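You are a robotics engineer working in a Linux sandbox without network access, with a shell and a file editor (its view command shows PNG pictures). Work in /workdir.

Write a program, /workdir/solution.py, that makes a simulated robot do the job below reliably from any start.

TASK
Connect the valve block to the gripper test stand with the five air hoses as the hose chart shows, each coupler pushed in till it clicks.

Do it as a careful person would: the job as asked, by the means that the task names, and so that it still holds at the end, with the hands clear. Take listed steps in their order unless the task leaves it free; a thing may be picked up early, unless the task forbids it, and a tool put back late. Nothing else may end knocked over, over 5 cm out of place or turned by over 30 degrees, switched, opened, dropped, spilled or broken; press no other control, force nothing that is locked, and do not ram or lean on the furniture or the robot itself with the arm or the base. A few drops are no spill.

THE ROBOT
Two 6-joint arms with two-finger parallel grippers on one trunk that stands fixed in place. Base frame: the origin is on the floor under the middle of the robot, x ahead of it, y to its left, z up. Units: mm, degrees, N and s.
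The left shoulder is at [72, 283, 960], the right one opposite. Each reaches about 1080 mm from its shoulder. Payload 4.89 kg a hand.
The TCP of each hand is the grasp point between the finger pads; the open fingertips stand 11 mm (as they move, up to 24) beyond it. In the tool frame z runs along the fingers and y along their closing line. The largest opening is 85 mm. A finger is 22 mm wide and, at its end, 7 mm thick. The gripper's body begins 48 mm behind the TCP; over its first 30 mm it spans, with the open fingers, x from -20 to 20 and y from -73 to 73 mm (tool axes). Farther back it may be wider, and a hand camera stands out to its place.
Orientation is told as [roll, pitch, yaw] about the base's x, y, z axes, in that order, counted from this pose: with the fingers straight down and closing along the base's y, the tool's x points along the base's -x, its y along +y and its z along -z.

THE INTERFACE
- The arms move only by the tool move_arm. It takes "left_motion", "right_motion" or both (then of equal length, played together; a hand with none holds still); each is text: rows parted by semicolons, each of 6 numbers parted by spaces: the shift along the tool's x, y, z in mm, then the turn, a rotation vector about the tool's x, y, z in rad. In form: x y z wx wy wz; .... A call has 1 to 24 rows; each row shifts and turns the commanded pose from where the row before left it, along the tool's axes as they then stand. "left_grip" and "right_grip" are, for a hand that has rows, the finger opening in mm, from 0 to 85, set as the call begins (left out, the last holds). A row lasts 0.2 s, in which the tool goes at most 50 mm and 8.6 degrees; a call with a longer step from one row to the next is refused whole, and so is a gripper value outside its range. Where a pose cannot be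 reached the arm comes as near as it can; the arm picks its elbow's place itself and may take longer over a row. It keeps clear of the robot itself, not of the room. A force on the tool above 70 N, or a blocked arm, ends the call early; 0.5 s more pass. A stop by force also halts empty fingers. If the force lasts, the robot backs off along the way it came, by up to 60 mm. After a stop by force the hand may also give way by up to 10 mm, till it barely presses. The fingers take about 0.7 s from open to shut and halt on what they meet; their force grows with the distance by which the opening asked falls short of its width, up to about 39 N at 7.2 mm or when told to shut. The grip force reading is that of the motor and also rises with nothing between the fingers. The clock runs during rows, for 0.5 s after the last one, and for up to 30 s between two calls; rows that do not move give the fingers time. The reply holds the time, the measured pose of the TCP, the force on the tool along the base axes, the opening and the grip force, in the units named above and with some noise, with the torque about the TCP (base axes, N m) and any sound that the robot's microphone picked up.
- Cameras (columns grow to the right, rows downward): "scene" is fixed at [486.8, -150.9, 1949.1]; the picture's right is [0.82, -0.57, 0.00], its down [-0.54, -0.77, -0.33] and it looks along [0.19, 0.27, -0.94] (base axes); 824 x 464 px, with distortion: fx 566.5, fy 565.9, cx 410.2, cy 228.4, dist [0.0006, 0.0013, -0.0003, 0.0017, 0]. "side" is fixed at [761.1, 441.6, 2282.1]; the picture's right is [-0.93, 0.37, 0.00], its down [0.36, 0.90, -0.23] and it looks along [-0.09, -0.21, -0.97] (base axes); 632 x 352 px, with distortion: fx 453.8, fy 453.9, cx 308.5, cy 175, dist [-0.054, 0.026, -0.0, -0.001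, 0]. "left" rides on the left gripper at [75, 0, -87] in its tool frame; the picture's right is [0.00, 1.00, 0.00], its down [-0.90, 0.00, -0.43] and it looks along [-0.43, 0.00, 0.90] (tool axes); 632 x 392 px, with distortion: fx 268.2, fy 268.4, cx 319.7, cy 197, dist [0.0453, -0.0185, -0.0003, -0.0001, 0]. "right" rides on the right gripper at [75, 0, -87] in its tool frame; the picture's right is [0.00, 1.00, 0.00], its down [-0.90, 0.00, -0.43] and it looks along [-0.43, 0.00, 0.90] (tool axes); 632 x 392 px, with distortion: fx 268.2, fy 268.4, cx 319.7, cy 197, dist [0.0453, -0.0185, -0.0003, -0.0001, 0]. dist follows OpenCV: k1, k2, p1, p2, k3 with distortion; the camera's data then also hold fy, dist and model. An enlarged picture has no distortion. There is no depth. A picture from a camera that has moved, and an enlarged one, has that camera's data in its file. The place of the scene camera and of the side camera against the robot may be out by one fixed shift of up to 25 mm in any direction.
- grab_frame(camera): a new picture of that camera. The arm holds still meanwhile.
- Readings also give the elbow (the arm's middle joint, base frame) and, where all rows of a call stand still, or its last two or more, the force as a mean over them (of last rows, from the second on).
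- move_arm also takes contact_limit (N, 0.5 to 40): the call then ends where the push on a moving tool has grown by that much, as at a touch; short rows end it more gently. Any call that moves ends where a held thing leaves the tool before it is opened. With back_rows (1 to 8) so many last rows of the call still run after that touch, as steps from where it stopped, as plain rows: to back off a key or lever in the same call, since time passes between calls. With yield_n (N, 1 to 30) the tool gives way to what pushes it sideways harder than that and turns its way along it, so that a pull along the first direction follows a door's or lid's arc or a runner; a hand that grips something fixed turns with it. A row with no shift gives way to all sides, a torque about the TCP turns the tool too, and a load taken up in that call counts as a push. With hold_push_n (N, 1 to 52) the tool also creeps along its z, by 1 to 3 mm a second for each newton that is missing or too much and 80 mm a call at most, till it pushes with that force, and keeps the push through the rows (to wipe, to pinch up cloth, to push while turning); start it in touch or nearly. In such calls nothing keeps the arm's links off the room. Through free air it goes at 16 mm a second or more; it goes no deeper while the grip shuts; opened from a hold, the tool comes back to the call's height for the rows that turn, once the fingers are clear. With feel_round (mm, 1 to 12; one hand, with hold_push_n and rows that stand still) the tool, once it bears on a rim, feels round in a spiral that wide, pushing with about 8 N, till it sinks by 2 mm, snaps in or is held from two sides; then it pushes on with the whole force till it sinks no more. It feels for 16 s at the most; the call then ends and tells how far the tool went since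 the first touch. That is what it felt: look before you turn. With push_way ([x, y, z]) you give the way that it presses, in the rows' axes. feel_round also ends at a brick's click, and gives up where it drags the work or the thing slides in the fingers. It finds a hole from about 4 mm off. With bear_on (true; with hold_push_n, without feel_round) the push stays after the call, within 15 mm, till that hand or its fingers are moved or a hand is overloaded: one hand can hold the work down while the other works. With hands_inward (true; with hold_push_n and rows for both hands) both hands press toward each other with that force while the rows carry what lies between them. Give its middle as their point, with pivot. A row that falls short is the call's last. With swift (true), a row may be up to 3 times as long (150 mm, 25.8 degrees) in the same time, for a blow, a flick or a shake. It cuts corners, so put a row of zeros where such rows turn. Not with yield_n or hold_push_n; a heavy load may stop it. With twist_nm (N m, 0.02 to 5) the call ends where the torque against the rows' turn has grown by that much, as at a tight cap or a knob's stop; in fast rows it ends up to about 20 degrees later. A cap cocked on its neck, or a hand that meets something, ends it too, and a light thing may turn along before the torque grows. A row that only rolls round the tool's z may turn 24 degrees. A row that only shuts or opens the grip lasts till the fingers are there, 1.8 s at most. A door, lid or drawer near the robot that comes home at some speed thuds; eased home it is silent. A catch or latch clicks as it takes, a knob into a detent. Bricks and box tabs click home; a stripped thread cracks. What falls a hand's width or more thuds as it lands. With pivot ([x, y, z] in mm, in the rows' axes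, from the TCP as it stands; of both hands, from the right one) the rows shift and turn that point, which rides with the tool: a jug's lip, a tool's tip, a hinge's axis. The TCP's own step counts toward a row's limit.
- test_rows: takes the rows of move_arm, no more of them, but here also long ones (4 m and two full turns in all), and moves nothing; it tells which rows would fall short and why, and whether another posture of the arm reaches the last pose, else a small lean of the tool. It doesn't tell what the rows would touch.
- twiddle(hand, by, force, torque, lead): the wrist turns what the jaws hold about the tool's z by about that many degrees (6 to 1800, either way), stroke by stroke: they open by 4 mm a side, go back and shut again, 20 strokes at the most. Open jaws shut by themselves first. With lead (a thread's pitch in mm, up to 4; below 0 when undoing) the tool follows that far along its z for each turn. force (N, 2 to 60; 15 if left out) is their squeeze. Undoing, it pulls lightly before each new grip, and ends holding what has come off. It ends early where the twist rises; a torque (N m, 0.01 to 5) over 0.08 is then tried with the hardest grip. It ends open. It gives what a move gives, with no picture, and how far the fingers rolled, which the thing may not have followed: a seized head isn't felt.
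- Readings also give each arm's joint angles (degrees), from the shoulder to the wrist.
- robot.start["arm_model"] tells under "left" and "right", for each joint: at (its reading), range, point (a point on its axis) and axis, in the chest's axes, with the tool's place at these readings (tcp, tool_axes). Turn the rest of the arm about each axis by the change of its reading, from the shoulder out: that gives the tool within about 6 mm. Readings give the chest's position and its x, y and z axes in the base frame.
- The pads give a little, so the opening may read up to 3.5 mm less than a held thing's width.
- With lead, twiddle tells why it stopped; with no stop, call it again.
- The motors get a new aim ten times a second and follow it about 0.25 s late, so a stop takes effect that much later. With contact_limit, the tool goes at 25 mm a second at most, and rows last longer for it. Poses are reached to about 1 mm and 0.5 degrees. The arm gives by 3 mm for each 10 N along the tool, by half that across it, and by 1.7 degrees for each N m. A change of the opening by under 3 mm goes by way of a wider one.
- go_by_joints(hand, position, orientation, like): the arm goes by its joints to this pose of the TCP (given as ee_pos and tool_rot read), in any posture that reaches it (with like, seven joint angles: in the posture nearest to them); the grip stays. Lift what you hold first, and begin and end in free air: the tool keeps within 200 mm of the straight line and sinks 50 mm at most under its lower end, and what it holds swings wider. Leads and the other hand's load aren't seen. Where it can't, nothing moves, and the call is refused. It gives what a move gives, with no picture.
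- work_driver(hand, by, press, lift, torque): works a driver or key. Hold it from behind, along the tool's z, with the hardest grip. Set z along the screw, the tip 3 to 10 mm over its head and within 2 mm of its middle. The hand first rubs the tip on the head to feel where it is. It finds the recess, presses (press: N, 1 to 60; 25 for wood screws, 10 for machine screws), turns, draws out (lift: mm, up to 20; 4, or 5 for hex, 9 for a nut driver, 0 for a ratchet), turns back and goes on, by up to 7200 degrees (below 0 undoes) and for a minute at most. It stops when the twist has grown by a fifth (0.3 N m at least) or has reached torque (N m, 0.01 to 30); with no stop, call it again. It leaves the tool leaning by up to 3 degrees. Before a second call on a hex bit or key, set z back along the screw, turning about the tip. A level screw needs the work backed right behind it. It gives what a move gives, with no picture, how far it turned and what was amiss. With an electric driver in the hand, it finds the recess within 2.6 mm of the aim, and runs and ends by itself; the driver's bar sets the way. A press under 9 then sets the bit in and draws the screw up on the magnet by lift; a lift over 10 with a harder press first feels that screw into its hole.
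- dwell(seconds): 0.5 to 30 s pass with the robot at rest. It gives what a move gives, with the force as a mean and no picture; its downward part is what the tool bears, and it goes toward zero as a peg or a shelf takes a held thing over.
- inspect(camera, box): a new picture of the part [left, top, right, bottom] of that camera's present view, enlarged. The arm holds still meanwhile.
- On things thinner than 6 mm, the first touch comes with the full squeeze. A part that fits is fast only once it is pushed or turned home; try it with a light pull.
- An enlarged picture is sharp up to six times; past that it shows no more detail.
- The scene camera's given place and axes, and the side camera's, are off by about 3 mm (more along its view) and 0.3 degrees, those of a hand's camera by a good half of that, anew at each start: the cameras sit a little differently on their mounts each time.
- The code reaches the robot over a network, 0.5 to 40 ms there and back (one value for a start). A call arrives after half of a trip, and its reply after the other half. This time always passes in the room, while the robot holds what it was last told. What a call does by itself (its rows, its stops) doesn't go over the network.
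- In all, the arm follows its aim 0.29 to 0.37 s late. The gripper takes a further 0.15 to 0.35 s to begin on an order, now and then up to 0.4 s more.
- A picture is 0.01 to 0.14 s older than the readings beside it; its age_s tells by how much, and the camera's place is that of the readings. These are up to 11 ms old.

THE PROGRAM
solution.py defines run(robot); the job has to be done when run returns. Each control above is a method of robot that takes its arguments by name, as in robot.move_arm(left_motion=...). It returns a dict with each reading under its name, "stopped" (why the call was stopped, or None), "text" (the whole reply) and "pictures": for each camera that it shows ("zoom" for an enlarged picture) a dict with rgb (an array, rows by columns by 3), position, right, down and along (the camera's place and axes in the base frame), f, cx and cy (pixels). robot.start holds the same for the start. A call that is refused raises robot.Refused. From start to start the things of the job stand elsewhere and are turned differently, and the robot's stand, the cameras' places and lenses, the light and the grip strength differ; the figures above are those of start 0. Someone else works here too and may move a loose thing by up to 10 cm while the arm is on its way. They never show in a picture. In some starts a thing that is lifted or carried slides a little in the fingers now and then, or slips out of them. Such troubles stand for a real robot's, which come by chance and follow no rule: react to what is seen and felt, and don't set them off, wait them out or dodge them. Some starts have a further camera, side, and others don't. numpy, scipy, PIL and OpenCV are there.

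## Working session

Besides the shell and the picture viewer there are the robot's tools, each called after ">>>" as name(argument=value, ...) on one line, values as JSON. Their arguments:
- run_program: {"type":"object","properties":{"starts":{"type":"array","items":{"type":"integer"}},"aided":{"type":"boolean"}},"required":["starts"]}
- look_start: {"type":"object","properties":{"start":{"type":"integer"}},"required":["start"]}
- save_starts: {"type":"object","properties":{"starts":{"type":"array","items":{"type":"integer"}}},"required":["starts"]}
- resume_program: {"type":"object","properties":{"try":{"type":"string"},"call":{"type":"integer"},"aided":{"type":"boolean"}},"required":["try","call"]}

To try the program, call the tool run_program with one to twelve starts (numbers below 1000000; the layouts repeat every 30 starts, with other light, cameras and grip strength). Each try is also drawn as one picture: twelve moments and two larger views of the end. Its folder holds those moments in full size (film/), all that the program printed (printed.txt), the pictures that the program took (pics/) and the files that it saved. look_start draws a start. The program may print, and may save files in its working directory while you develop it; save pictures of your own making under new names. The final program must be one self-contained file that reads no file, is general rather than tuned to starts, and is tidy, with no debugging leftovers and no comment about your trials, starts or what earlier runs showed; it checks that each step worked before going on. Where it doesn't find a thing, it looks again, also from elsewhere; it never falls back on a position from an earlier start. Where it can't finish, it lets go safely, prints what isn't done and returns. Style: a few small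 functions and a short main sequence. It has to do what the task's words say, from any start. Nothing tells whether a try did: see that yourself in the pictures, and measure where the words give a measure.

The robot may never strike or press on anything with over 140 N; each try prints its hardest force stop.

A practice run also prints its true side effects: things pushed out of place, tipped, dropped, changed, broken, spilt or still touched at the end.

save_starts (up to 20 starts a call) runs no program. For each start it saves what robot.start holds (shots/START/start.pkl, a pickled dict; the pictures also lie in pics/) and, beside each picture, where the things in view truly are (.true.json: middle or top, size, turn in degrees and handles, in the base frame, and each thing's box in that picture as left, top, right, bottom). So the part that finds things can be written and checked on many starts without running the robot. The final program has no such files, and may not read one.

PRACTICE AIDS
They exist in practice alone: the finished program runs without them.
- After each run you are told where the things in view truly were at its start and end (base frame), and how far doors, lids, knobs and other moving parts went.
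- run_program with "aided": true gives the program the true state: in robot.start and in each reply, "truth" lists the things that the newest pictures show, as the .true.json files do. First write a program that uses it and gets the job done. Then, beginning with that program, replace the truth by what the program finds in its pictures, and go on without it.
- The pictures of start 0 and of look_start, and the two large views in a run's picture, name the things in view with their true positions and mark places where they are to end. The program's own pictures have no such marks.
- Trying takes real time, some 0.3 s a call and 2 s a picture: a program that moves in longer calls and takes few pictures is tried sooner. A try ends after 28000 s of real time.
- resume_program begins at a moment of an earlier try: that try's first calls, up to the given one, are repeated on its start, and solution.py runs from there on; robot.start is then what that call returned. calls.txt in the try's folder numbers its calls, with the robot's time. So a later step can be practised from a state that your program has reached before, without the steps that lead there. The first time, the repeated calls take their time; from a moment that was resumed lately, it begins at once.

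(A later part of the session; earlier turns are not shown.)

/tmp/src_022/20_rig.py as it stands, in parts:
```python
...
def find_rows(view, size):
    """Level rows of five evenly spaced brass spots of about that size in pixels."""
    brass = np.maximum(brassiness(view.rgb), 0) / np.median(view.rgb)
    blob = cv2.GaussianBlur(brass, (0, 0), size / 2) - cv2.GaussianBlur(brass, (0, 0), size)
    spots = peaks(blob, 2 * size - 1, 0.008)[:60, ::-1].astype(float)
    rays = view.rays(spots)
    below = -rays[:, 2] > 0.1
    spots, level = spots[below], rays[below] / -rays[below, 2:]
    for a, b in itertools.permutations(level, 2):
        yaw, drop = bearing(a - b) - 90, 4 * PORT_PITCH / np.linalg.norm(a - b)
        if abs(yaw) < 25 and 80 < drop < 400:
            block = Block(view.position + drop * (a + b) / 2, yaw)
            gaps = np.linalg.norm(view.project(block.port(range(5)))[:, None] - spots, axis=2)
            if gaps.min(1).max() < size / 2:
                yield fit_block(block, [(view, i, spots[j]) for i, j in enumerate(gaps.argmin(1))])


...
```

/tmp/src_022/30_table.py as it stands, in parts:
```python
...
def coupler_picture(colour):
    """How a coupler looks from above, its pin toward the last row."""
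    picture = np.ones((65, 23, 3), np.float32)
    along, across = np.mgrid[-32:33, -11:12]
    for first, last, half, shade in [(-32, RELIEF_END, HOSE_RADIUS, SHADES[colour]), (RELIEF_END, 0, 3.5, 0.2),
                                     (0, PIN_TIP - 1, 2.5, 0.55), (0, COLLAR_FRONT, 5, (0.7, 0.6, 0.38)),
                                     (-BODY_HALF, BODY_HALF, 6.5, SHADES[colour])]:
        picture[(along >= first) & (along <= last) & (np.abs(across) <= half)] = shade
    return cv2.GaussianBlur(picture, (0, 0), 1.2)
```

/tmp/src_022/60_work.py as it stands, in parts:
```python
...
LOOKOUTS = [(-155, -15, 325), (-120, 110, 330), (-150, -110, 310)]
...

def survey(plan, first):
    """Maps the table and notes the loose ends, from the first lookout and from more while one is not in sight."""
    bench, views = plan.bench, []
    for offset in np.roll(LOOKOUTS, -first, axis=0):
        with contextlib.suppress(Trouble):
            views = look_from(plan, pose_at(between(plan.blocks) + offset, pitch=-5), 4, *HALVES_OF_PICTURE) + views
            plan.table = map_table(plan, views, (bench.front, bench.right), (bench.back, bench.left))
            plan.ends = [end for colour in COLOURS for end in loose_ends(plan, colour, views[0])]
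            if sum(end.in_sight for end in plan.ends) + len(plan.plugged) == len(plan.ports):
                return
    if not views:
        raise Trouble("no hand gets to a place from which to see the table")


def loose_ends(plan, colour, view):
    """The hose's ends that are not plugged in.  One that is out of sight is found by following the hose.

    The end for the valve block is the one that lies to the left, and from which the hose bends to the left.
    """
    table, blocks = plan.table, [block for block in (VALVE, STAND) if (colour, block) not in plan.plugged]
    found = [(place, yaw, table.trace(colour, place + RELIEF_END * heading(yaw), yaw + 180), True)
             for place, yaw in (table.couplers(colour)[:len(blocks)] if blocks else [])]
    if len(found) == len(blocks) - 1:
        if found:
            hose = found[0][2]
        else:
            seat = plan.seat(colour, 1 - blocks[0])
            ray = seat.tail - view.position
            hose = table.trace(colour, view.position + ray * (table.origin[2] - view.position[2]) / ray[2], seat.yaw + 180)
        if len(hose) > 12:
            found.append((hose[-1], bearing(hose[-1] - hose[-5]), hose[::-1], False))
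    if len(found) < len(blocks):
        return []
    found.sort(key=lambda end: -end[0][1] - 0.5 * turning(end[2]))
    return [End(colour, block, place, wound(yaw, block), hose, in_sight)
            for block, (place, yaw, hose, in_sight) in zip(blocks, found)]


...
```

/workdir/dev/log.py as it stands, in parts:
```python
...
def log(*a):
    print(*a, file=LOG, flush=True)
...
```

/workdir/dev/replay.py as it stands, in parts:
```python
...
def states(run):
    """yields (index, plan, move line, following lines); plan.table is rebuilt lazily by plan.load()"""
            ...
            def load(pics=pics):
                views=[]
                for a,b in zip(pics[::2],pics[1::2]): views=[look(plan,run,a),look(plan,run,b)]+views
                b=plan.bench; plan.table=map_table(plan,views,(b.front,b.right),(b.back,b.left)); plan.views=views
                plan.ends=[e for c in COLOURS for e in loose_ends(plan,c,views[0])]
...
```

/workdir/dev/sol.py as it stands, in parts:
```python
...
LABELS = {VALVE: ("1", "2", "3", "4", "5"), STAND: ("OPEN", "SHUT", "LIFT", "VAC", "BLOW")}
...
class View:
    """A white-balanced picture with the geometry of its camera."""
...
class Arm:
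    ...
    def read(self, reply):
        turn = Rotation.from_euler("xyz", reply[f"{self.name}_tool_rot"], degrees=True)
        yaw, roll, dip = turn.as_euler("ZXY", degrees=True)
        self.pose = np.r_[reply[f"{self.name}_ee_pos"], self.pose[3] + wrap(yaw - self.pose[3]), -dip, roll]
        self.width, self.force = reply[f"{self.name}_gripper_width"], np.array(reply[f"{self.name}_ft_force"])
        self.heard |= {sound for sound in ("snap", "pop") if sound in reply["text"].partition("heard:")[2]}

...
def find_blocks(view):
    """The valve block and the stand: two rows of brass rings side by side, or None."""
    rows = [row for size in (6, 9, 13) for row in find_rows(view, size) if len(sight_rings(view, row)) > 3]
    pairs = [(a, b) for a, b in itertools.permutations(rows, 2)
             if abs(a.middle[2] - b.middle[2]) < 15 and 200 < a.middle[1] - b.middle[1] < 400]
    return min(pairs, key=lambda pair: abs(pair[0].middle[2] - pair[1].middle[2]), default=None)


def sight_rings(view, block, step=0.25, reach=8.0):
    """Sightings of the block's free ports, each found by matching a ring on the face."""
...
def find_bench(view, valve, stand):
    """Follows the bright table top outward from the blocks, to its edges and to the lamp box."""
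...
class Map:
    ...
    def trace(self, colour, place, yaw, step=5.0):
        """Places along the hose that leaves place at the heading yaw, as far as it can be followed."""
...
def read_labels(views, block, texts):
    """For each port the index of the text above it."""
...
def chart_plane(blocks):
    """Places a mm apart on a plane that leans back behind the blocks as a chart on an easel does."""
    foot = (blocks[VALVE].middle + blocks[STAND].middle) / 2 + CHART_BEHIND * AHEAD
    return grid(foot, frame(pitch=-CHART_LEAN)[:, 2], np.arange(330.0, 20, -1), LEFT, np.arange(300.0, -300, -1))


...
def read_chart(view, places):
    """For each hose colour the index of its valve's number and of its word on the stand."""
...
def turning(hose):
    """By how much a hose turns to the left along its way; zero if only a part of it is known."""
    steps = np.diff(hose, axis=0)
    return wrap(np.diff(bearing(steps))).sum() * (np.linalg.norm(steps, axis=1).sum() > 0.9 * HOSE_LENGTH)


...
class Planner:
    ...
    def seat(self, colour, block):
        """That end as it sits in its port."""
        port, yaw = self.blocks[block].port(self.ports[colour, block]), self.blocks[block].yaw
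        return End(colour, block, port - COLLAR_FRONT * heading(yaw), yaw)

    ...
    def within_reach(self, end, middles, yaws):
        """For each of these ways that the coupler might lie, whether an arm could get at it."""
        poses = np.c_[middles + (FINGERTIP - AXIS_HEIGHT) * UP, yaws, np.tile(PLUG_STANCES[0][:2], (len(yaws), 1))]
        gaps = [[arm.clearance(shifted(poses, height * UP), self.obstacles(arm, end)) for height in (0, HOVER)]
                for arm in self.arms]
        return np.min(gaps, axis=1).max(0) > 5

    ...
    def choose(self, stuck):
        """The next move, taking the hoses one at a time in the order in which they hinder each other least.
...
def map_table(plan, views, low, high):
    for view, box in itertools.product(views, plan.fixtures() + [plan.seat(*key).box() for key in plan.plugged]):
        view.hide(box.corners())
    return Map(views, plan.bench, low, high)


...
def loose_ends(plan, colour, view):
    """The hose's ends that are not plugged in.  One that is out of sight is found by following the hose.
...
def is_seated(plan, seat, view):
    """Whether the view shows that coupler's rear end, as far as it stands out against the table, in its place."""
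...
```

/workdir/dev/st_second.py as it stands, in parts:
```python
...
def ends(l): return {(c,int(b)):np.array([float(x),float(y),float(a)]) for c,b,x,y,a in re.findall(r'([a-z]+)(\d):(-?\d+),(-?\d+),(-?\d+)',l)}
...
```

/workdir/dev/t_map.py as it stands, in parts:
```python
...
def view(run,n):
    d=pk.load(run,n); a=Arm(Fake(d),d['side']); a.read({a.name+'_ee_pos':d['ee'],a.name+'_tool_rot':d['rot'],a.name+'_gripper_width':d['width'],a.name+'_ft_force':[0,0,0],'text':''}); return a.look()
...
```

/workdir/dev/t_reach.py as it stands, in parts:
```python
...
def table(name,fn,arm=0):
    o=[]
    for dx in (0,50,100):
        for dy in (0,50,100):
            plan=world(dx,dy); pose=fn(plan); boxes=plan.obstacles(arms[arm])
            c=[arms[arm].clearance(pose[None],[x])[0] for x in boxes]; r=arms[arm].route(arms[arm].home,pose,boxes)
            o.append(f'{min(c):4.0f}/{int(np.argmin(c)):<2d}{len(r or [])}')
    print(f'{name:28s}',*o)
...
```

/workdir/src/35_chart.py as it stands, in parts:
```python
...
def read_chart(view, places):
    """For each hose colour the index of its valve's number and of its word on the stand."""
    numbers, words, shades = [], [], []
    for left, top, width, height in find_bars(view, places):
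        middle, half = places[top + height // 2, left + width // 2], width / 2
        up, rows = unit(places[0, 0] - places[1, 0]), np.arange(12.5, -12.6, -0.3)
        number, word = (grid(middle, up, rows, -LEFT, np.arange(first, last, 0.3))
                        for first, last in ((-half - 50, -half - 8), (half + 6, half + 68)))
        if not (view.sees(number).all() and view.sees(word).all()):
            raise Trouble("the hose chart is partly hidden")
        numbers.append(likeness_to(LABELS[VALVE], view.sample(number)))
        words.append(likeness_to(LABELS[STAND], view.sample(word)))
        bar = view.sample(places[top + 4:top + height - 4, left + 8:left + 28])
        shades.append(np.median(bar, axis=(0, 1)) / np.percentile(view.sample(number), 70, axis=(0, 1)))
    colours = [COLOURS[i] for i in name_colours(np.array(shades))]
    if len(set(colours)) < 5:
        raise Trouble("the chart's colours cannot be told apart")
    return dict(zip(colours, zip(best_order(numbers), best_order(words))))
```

View /workdir/v/a.png

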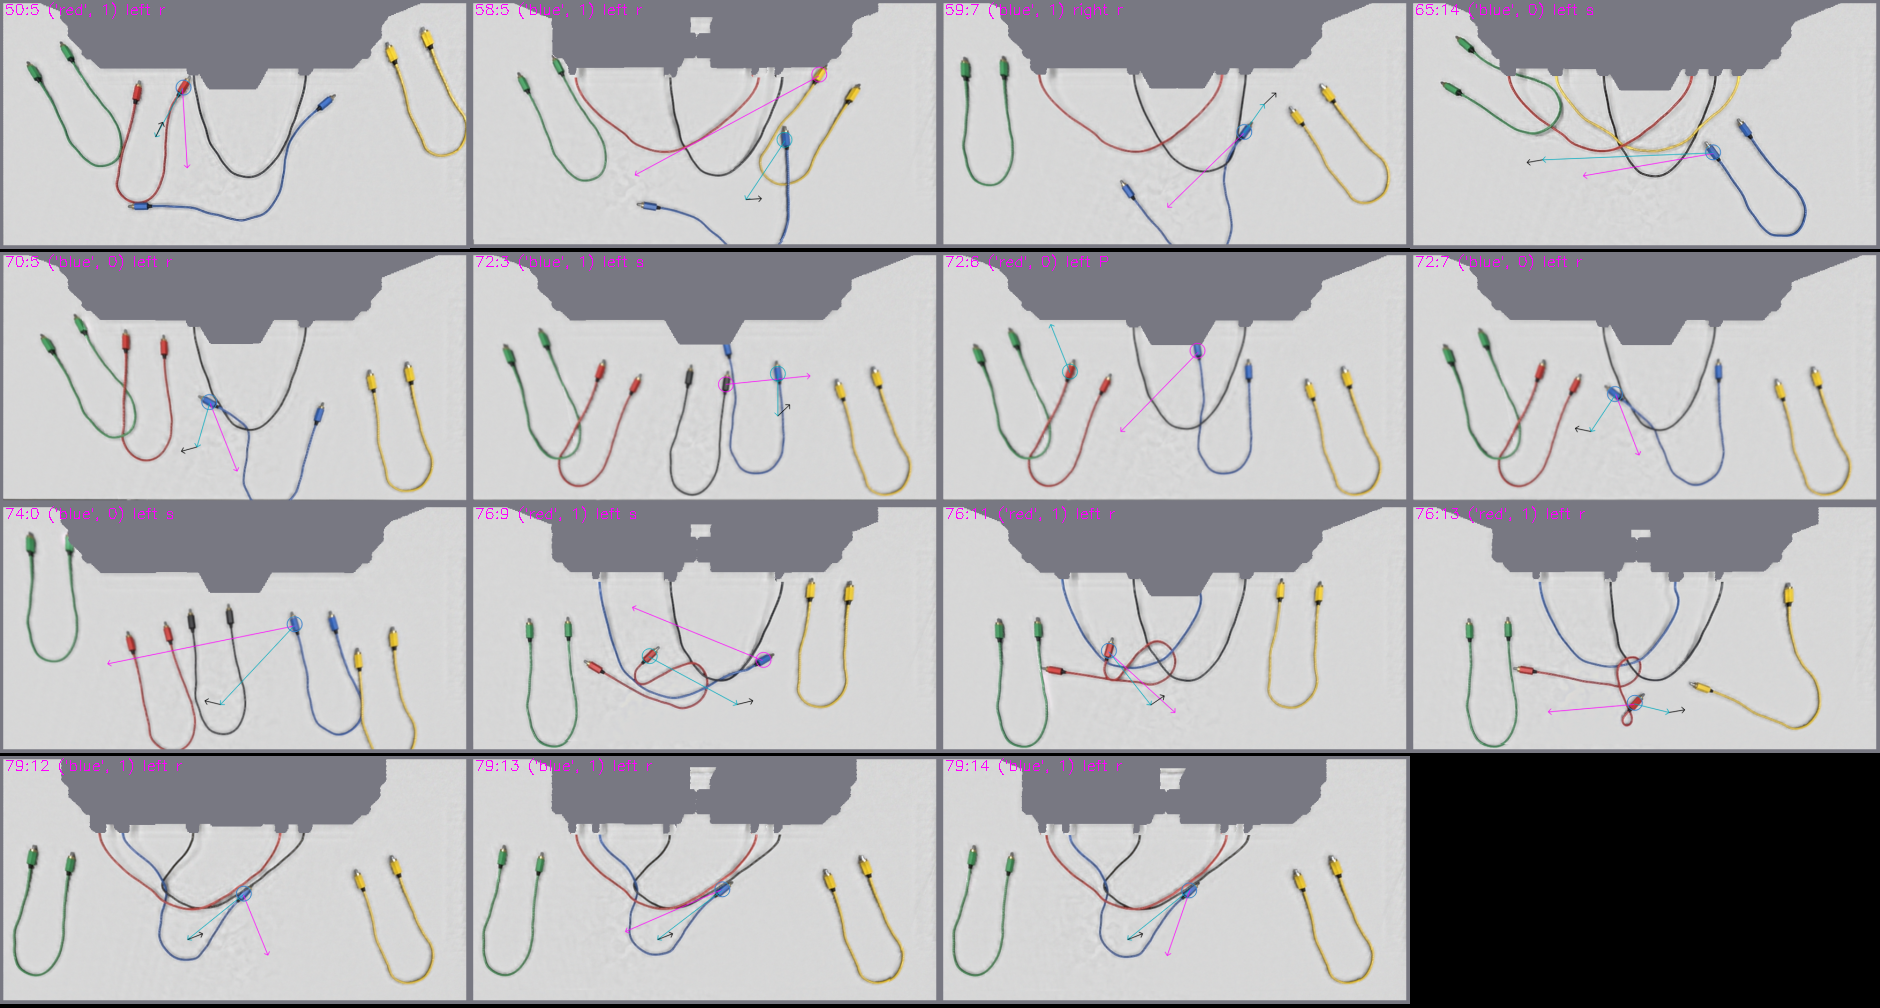

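View /workdir/v/b.png

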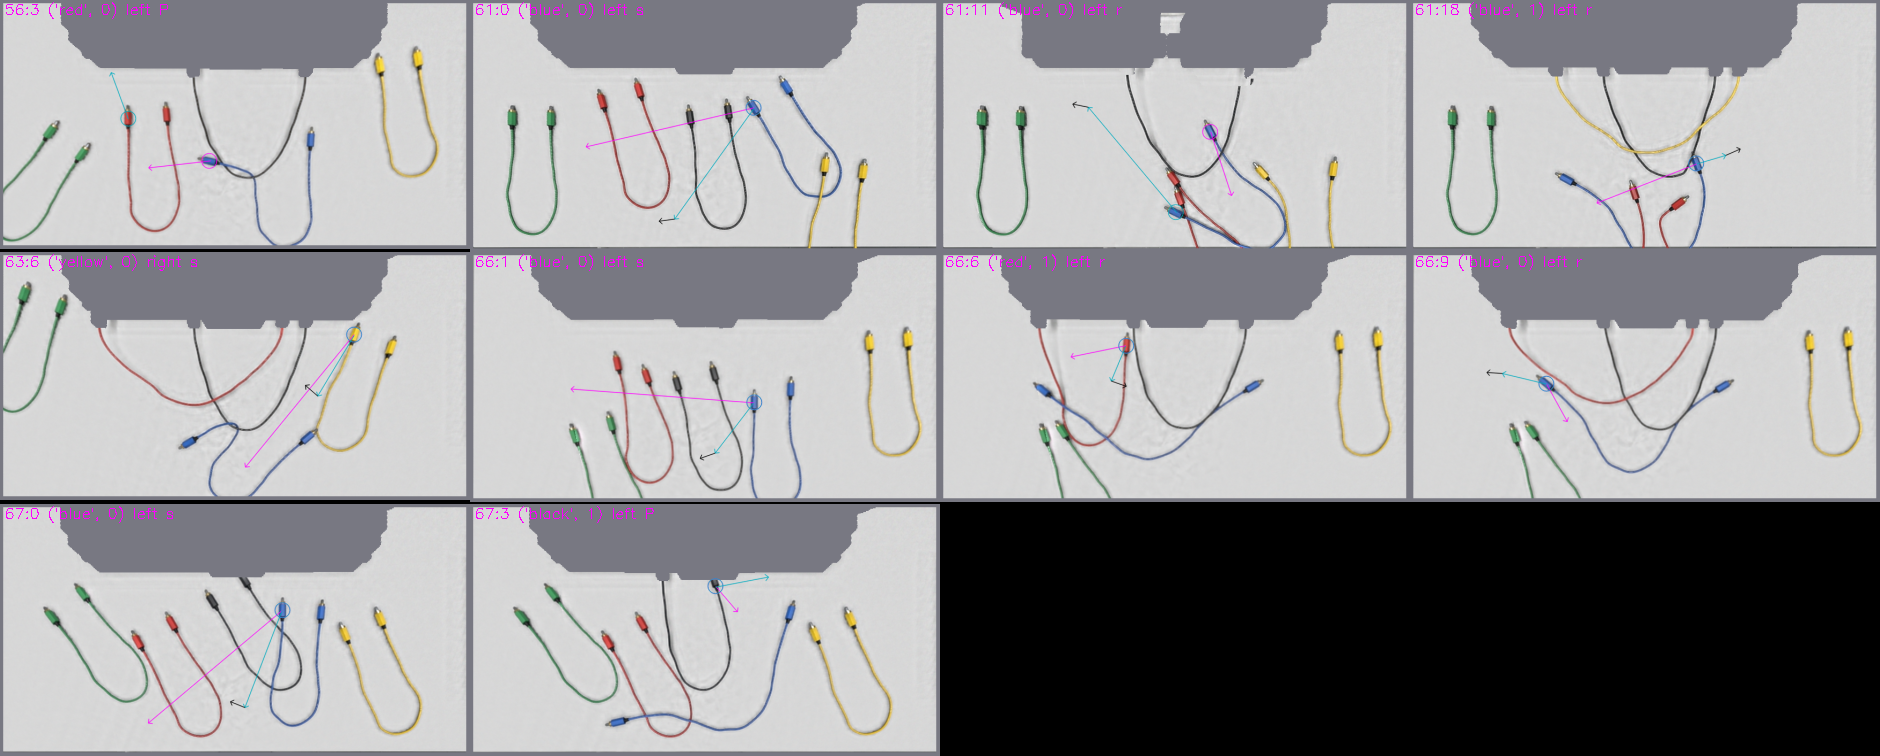

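```bash
cd /workdir; cat > /tmp/x.py <<'E'
import sys; sys.path.insert(0,'dev')
from replay import *
import sol as S, traceback
for k,plan,line,rest in states('023_start161'):
    plan.load(); break
def t(name,f):
    try: r=f(); print(name,'ok',repr(r)[:80])
    except Exception as e: print(name,'EXC',type(e).__name__,str(e)[:100])
e=plan.ends[0]
t('reach empty',lambda:plan.within_reach(e,np.zeros((0,3)),np.zeros(0)))
d=pk.load('023_start161',1)
for nm,rgb in [('grey',d['rgb']*0+128),('black',d['rgb']*0),('white',d['rgb']*0+255),('noise',np.random.randint(0,255,d['rgb'].shape).astype(np.uint8))]:
    v=S.View({**d,'rgb':rgb})
    t(nm+' blocks',lambda:S.find_blocks(v))
    t(nm+' rings',lambda:S.sight_rings(v,plan.blocks[0]))
    t(nm+' labels',lambda:S.read_labels([v,v],plan.blocks[0],S.LABELS[0]))
    t(nm+' chart',lambda:S.read_chart(v,S.chart_plane(plan.blocks)))
    t(nm+' bench',lambda:S.find_bench(v,*plan.blocks))
    def f():
        b=plan.bench; plan.table=S.map_table(plan,[v],(b.front,b.right),(b.back,b.left)); plan.ends=[e for c in S.COLOURS for e in S.loose_ends(plan,c,v)]
        return plan.choose(0)
    t(nm+' map',f)
    t(nm+' seated',lambda:S.is_seated(plan,plan.seat('red',0),v))
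t('turning',lambda:S.turning(np.zeros((1,3))))
E
python /tmp/x.py 2>&1 | tail -50; python -m pyflakes --version; python -m pycodestyle --version; python -m flake8 --version
```

```text
/workdir/dev/sol.py:108: RuntimeWarning: invalid value encountered in divide
  self.rgb = (rgb / cast).astype(np.float32)
numpy/_core/_methods.py:222: RuntimeWarning: Degrees of freedom <= 0 for slice
  ret = _var(a, axis=axis, dtype=dtype, out=out, ddof=ddof,
numpy/_core/_methods.py:180: RuntimeWarning: invalid value encountered in divide
  arrmean = um.true_divide(arrmean, div, out=arrmean,
numpy/_core/_methods.py:211: RuntimeWarning: invalid value encountered in divide
  ret = um.true_divide(
/workdir/dev/sol.py:573: RuntimeWarning: invalid value encountered in cast
  cut = cv2.getRectSubPix(ink, (3.5 * marks.std(0) + 2).astype(int).tolist(), marks.mean(0).tolist())
/workdir/dev/sol.py:573: RuntimeWarning: Mean of empty slice.
  cut = cv2.getRectSubPix(ink, (3.5 * marks.std(0) + 2).astype(int).tolist(), marks.mean(0).tolist())
numpy/_core/_methods.py:136: RuntimeWarning: invalid value encountered in divide
  ret = um.true_divide(
/workdir/dev/sol.py:432: RuntimeWarning: invalid value encountered in log
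  light = np.log(cv2.GaussianBlur(plain, (0, 0), 1.5) + 5)
reach empty ok array([], dtype=bool)
grey blocks EXC error OpenCV(4.12.0) /io/opencv/modules/calib3d/src/undistort.dispatch.cpp:347: error: (-215:Assertion fai
grey rings ok []
grey labels EXC Trouble the lettering cannot be read
grey chart EXC Trouble the hose chart was not found
grey bench ok Bench(height=np.float64(860.45), front=np.float64(394.4), back=np.float64(964.4)
grey map ok None
grey seated EXC error OpenCV(4.12.0) /io/opencv/modules/imgproc/src/imgwarp.cpp:1703: error: (-215:Assertion failed) !_map
black blocks EXC error OpenCV(4.12.0) /io/opencv/modules/calib3d/src/undistort.dispatch.cpp:347: error: (-215:Assertion fai
black rings ok []
black labels EXC error OpenCV(4.12.0) :-1: error: (-5:Bad argument) in function 'getRectSubPix'
> Overload resolution faile
black chart EXC Trouble the hose chart was not found
black bench ok Bench(height=np.float64(860.45), front=np.float64(394.4), back=np.float64(964.4)
black map ok None
black seated EXC error OpenCV(4.12.0) /io/opencv/modules/imgproc/src/imgwarp.cpp:1703: error: (-215:Assertion failed) !_map
white blocks EXC error OpenCV(4.12.0) /io/opencv/modules/calib3d/src/undistort.dispatch.cpp:347: error: (-215:Assertion fai
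white rings ok []
white labels EXC Trouble the lettering cannot be read
white chart EXC Trouble the hose chart was not found
white bench ok Bench(height=np.float64(860.45), front=np.float64(394.4), back=np.float64(964.4)
white map ok None
white seated EXC error OpenCV(4.12.0) /io/opencv/modules/imgproc/src/imgwarp.cpp:1703: error: (-215:Assertion failed) !_map
noise blocks ok None
noise rings ok []
noise labels EXC Trouble the lettering cannot be read
noise chart EXC Trouble the hose chart was not found
noise bench ok Bench(height=np.float64(860.45), front=np.float64(394.4), back=np.float64(964.4)
noise map ok None
noise seated EXC error OpenCV(4.12.0) /io/opencv/modules/imgproc/src/imgwarp.cpp:1703: error: (-215:Assertion failed) !_map
turning ok np.float64(0.0)
python3.13: No module named pyflakes
python3.13: No module named pycodestyle
python3.13: No module named flake8
```

```bash
cd /workdir; python - <<'E'
def sub(p,a,b):
    s=open(p).read(); assert s.count(a)==1,(p,a,s.count(a)); open(p,'w').write(s.replace(a,b))
sub('src/20_rig.py',"""    rays = view.rays(spots)
""","""    if len(spots) < 5:
        return
    rays = view.rays(spots)
""")
sub('src/60_work.py','''def survey(plan, first):
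    """Maps the table and notes the loose ends, from the first lookout and from more while one is not in sight."""''','''def survey(plan, lookout):
    """Maps the table and notes the loose ends, from that lookout and from more while one is not in sight."""''')
sub('src/60_work.py',"np.roll(LOOKOUTS, -first, axis=0)","np.roll(LOOKOUTS, -lookout, axis=0)")
sub('src/60_work.py',"""            hose = table.trace(colour, view.position + ray * (table.origin[2] - view.position[2]) / ray[2], seat.yaw + 180)
""","""            on_map = view.position + ray * (table.origin[2] - view.position[2]) / ray[2]
            hose = table.trace(colour, on_map, seat.yaw + 180)
""")
E
cat > build.sh <<'E'
#!/bin/bash
# final build: sources without the development lines
cd /workdir; cat src/[0-9]*.py | grep -v '#DBG$' > ${1:-solution.py}
python - ${1:-solution.py} <<'P'
import ast,sys,re,collections
s=open(sys.argv[1]).read(); t=ast.parse(s)
for i,l in enumerate(s.split('\n'),1):
    if len(l)>120 or l!=l.rstrip() or re.search(r'\blog\(|DBG|Spy',l.replace('np.log(','')): print('line',i,len(l),l)
words=collections.Counter(re.findall(r'\w+',s))
for n in ast.walk(t):
    names=[n.name] if isinstance(n,(ast.FunctionDef,ast.ClassDef)) else [n.id] if isinstance(n,ast.Name) else [n.attr] if isinstance(n,ast.Attribute) and isinstance(n.ctx,ast.Store) else [a.asname or a.name for a in n.names] if isinstance(n,(ast.Import,ast.ImportFrom)) else []
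    for x in names:
        if words[x]==1 and not(isinstance(n,ast.Name) and isinstance(n.ctx,ast.Load)): print('unused',x)
top={n.name for n in t.body if isinstance(n,(ast.FunctionDef,ast.ClassDef))}
for f in ast.walk(t):
    if isinstance(f,ast.FunctionDef):
        st={n.id for n in ast.walk(f) if isinstance(n,ast.Name) and isinstance(n.ctx,ast.Store)}|{a.arg for a in f.args.args}
        ld={n.id for n in ast.walk(f) if isinstance(n,ast.Name) and isinstance(n.ctx,ast.Load)}
        if st-ld-{'_','self'}: print('unused in',f.name,st-ld-{'_','self'})
        if st&top: print('shadows in',f.name,st&top)
print(s.count('\n'),'lines')
P
E
./build.sh /tmp/final.py
```

```text
unused run
shadows in coupler_picture {'first'}
shadows in read_chart {'first'}
1348 lines
```

```bash
cd /workdir; python - <<'E'
def sub(p,a,b):
    s=open(p).read(); assert s.count(a)==1,(p,a,s.count(a)); open(p,'w').write(s.replace(a,b))
sub('src/30_table.py',"for first, last, half, shade in","for start, stop, half, shade in")
sub('src/30_table.py',"(along >= first) & (along <= last)","(along >= start) & (along <= stop)")
sub('src/35_chart.py',"np.arange(first, last, 0.3)","np.arange(start, stop, 0.3)")
sub('src/35_chart.py',"for first, last in","for start, stop in")
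E
./build.sh /tmp/final.py; ./mk.sh; bash dev/all_sim.sh 2>&1 | tail -32; rm -rf /tmp/src_024; cp -r src /tmp/src_024
```

```text
unused run
1348 lines
0 (100, 0)  B0s1s' K0P1P R1s0P1P B1P0P Y0h'0h0s1h1h1h1P0P G1h1s0P1P ok 46
1 (100, 50)  B0s K0P1P R0P1P B1P0P Y0s1h1P0P G1s0s0P1P ok 19
2 (50, 50)  B0s K0P1P R0P1P B1P0P Y0s1P0P G1s0P1P ok 10
3 (100, 0)  B0s K0P1P R0P1P B1P'0P Y0s1s0P1P' G1s0P1P ok 12
4 (100, 0)  B0s' K0P1P R0P1P B1P'0P Y0s1s0P1P' G1s0P1P ok 12
5 (100, 0)  R0P1P B0s K0P1P B1P0P Y0s1P0P G1s0P1P ok 10
6 (50, 50)  B0s R0P1P K1P0P B0P1P Y0s1h1P0P G1s0P1P ok 17
7 (100, 100)  R0P1P B0s K0P1P B1P0P Y0s1P0P G1s0P1P ok 10
8 (100, 0)  B0s K0P1P R0P1P Y0s1s0P1P' B1P0P G1h1s0P1P ok 14
9 (100, 0)  B0r1h' K0P1P R0P1P B1P0P Y0s'1s'0P1P G1s0h0P1P ok 20
10 (50, 0)  B0s K0P1P R0P1P Y0s1P0P B1P0P G1h1s0P1P ok 13
11 (100, 100)  B0s K0P1P R0P1P B1P0P Y0s1P0P G1s0P1P ok 9
12 (100, 0)  B0s K0P1P G1s R0P1P B1P0P Y0s1h G0P1P Y1P0P ok 15
13 (100, 50)  B1s K0P1P B0s R0P1P B0P1P Y0s'1s0P1P G1s0P1P ok 12
14 (100, 0)  R1s B1s' K0P1P B0s R0P1P B1P0P Y0s1P0P G1s0P1P ok 12
15 (100, 0)  K0P1P R1s0h0P1P B0s1P0P Y0h0s1h1h1P0P G1s0P1P ok 29
16 (50, 0)  R1s B0s K0P1P R0P1P B1P0P G1s0P1P Y0s1h1P0P ok 15
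17 (0, 0)  B0s K1s0P1P R0P1P B1P0P Y0s1P0P G1s0P1P ok 10
18 (100, 100)  K0P1P R0P1P B0s1P0P G1s0P1P Y0s1h1P0P ok 11
19 (0, 100)  B0s K0P1P R0P1P B1P0P Y0s1s0P1P G1s0P1P ok 10
20 (100, 0)  B1s K1P0P B0s R0P1P B1P0P Y0s1h1P0P G1s0P1P ok 13
21 (50, 0)  B0s K0P1P R0P1P B1P0P Y0s1h1P0P G1s0P1P ok 13
22 (100, 0)  R0s K1r' B0P1P K0P1P R0P1P Y0s1h1P0P G1s0P1P ok 15
23 (100, 0)  K0P1P R0s B0P1P R0P1P Y0s'1s0P1P' G1s0P1P ok 11
24 (100, 0)  R0P1P B0s K0P1P B1P0P Y0s1P0P G1h1s0P1P ok 13
25 (100, 50)  B0s R0P1P B0P1P K0P1P Y0h0s1h1h1P0P G1s0s0r0P1P ok 25
26 (100, 0)  B1s K0s R0P1P B0P K1s B1P Y0s'1s0P1P' K0P1P G1s0P1P ok 13
27 (100, 0)  B1s' K0P1P R0P1P B0r1P0P Y1P0P G1s0P1P ok 9
28 (100, 100)  B0s K0P1P B1s R0P1P Y0s1P0P B0r0P1P G1s0P1P ok 10
29 (0, 100)  R0s K1r B0P1P K0P1P R0P1P Y0s1P0P G1s0P1P ok 10
```

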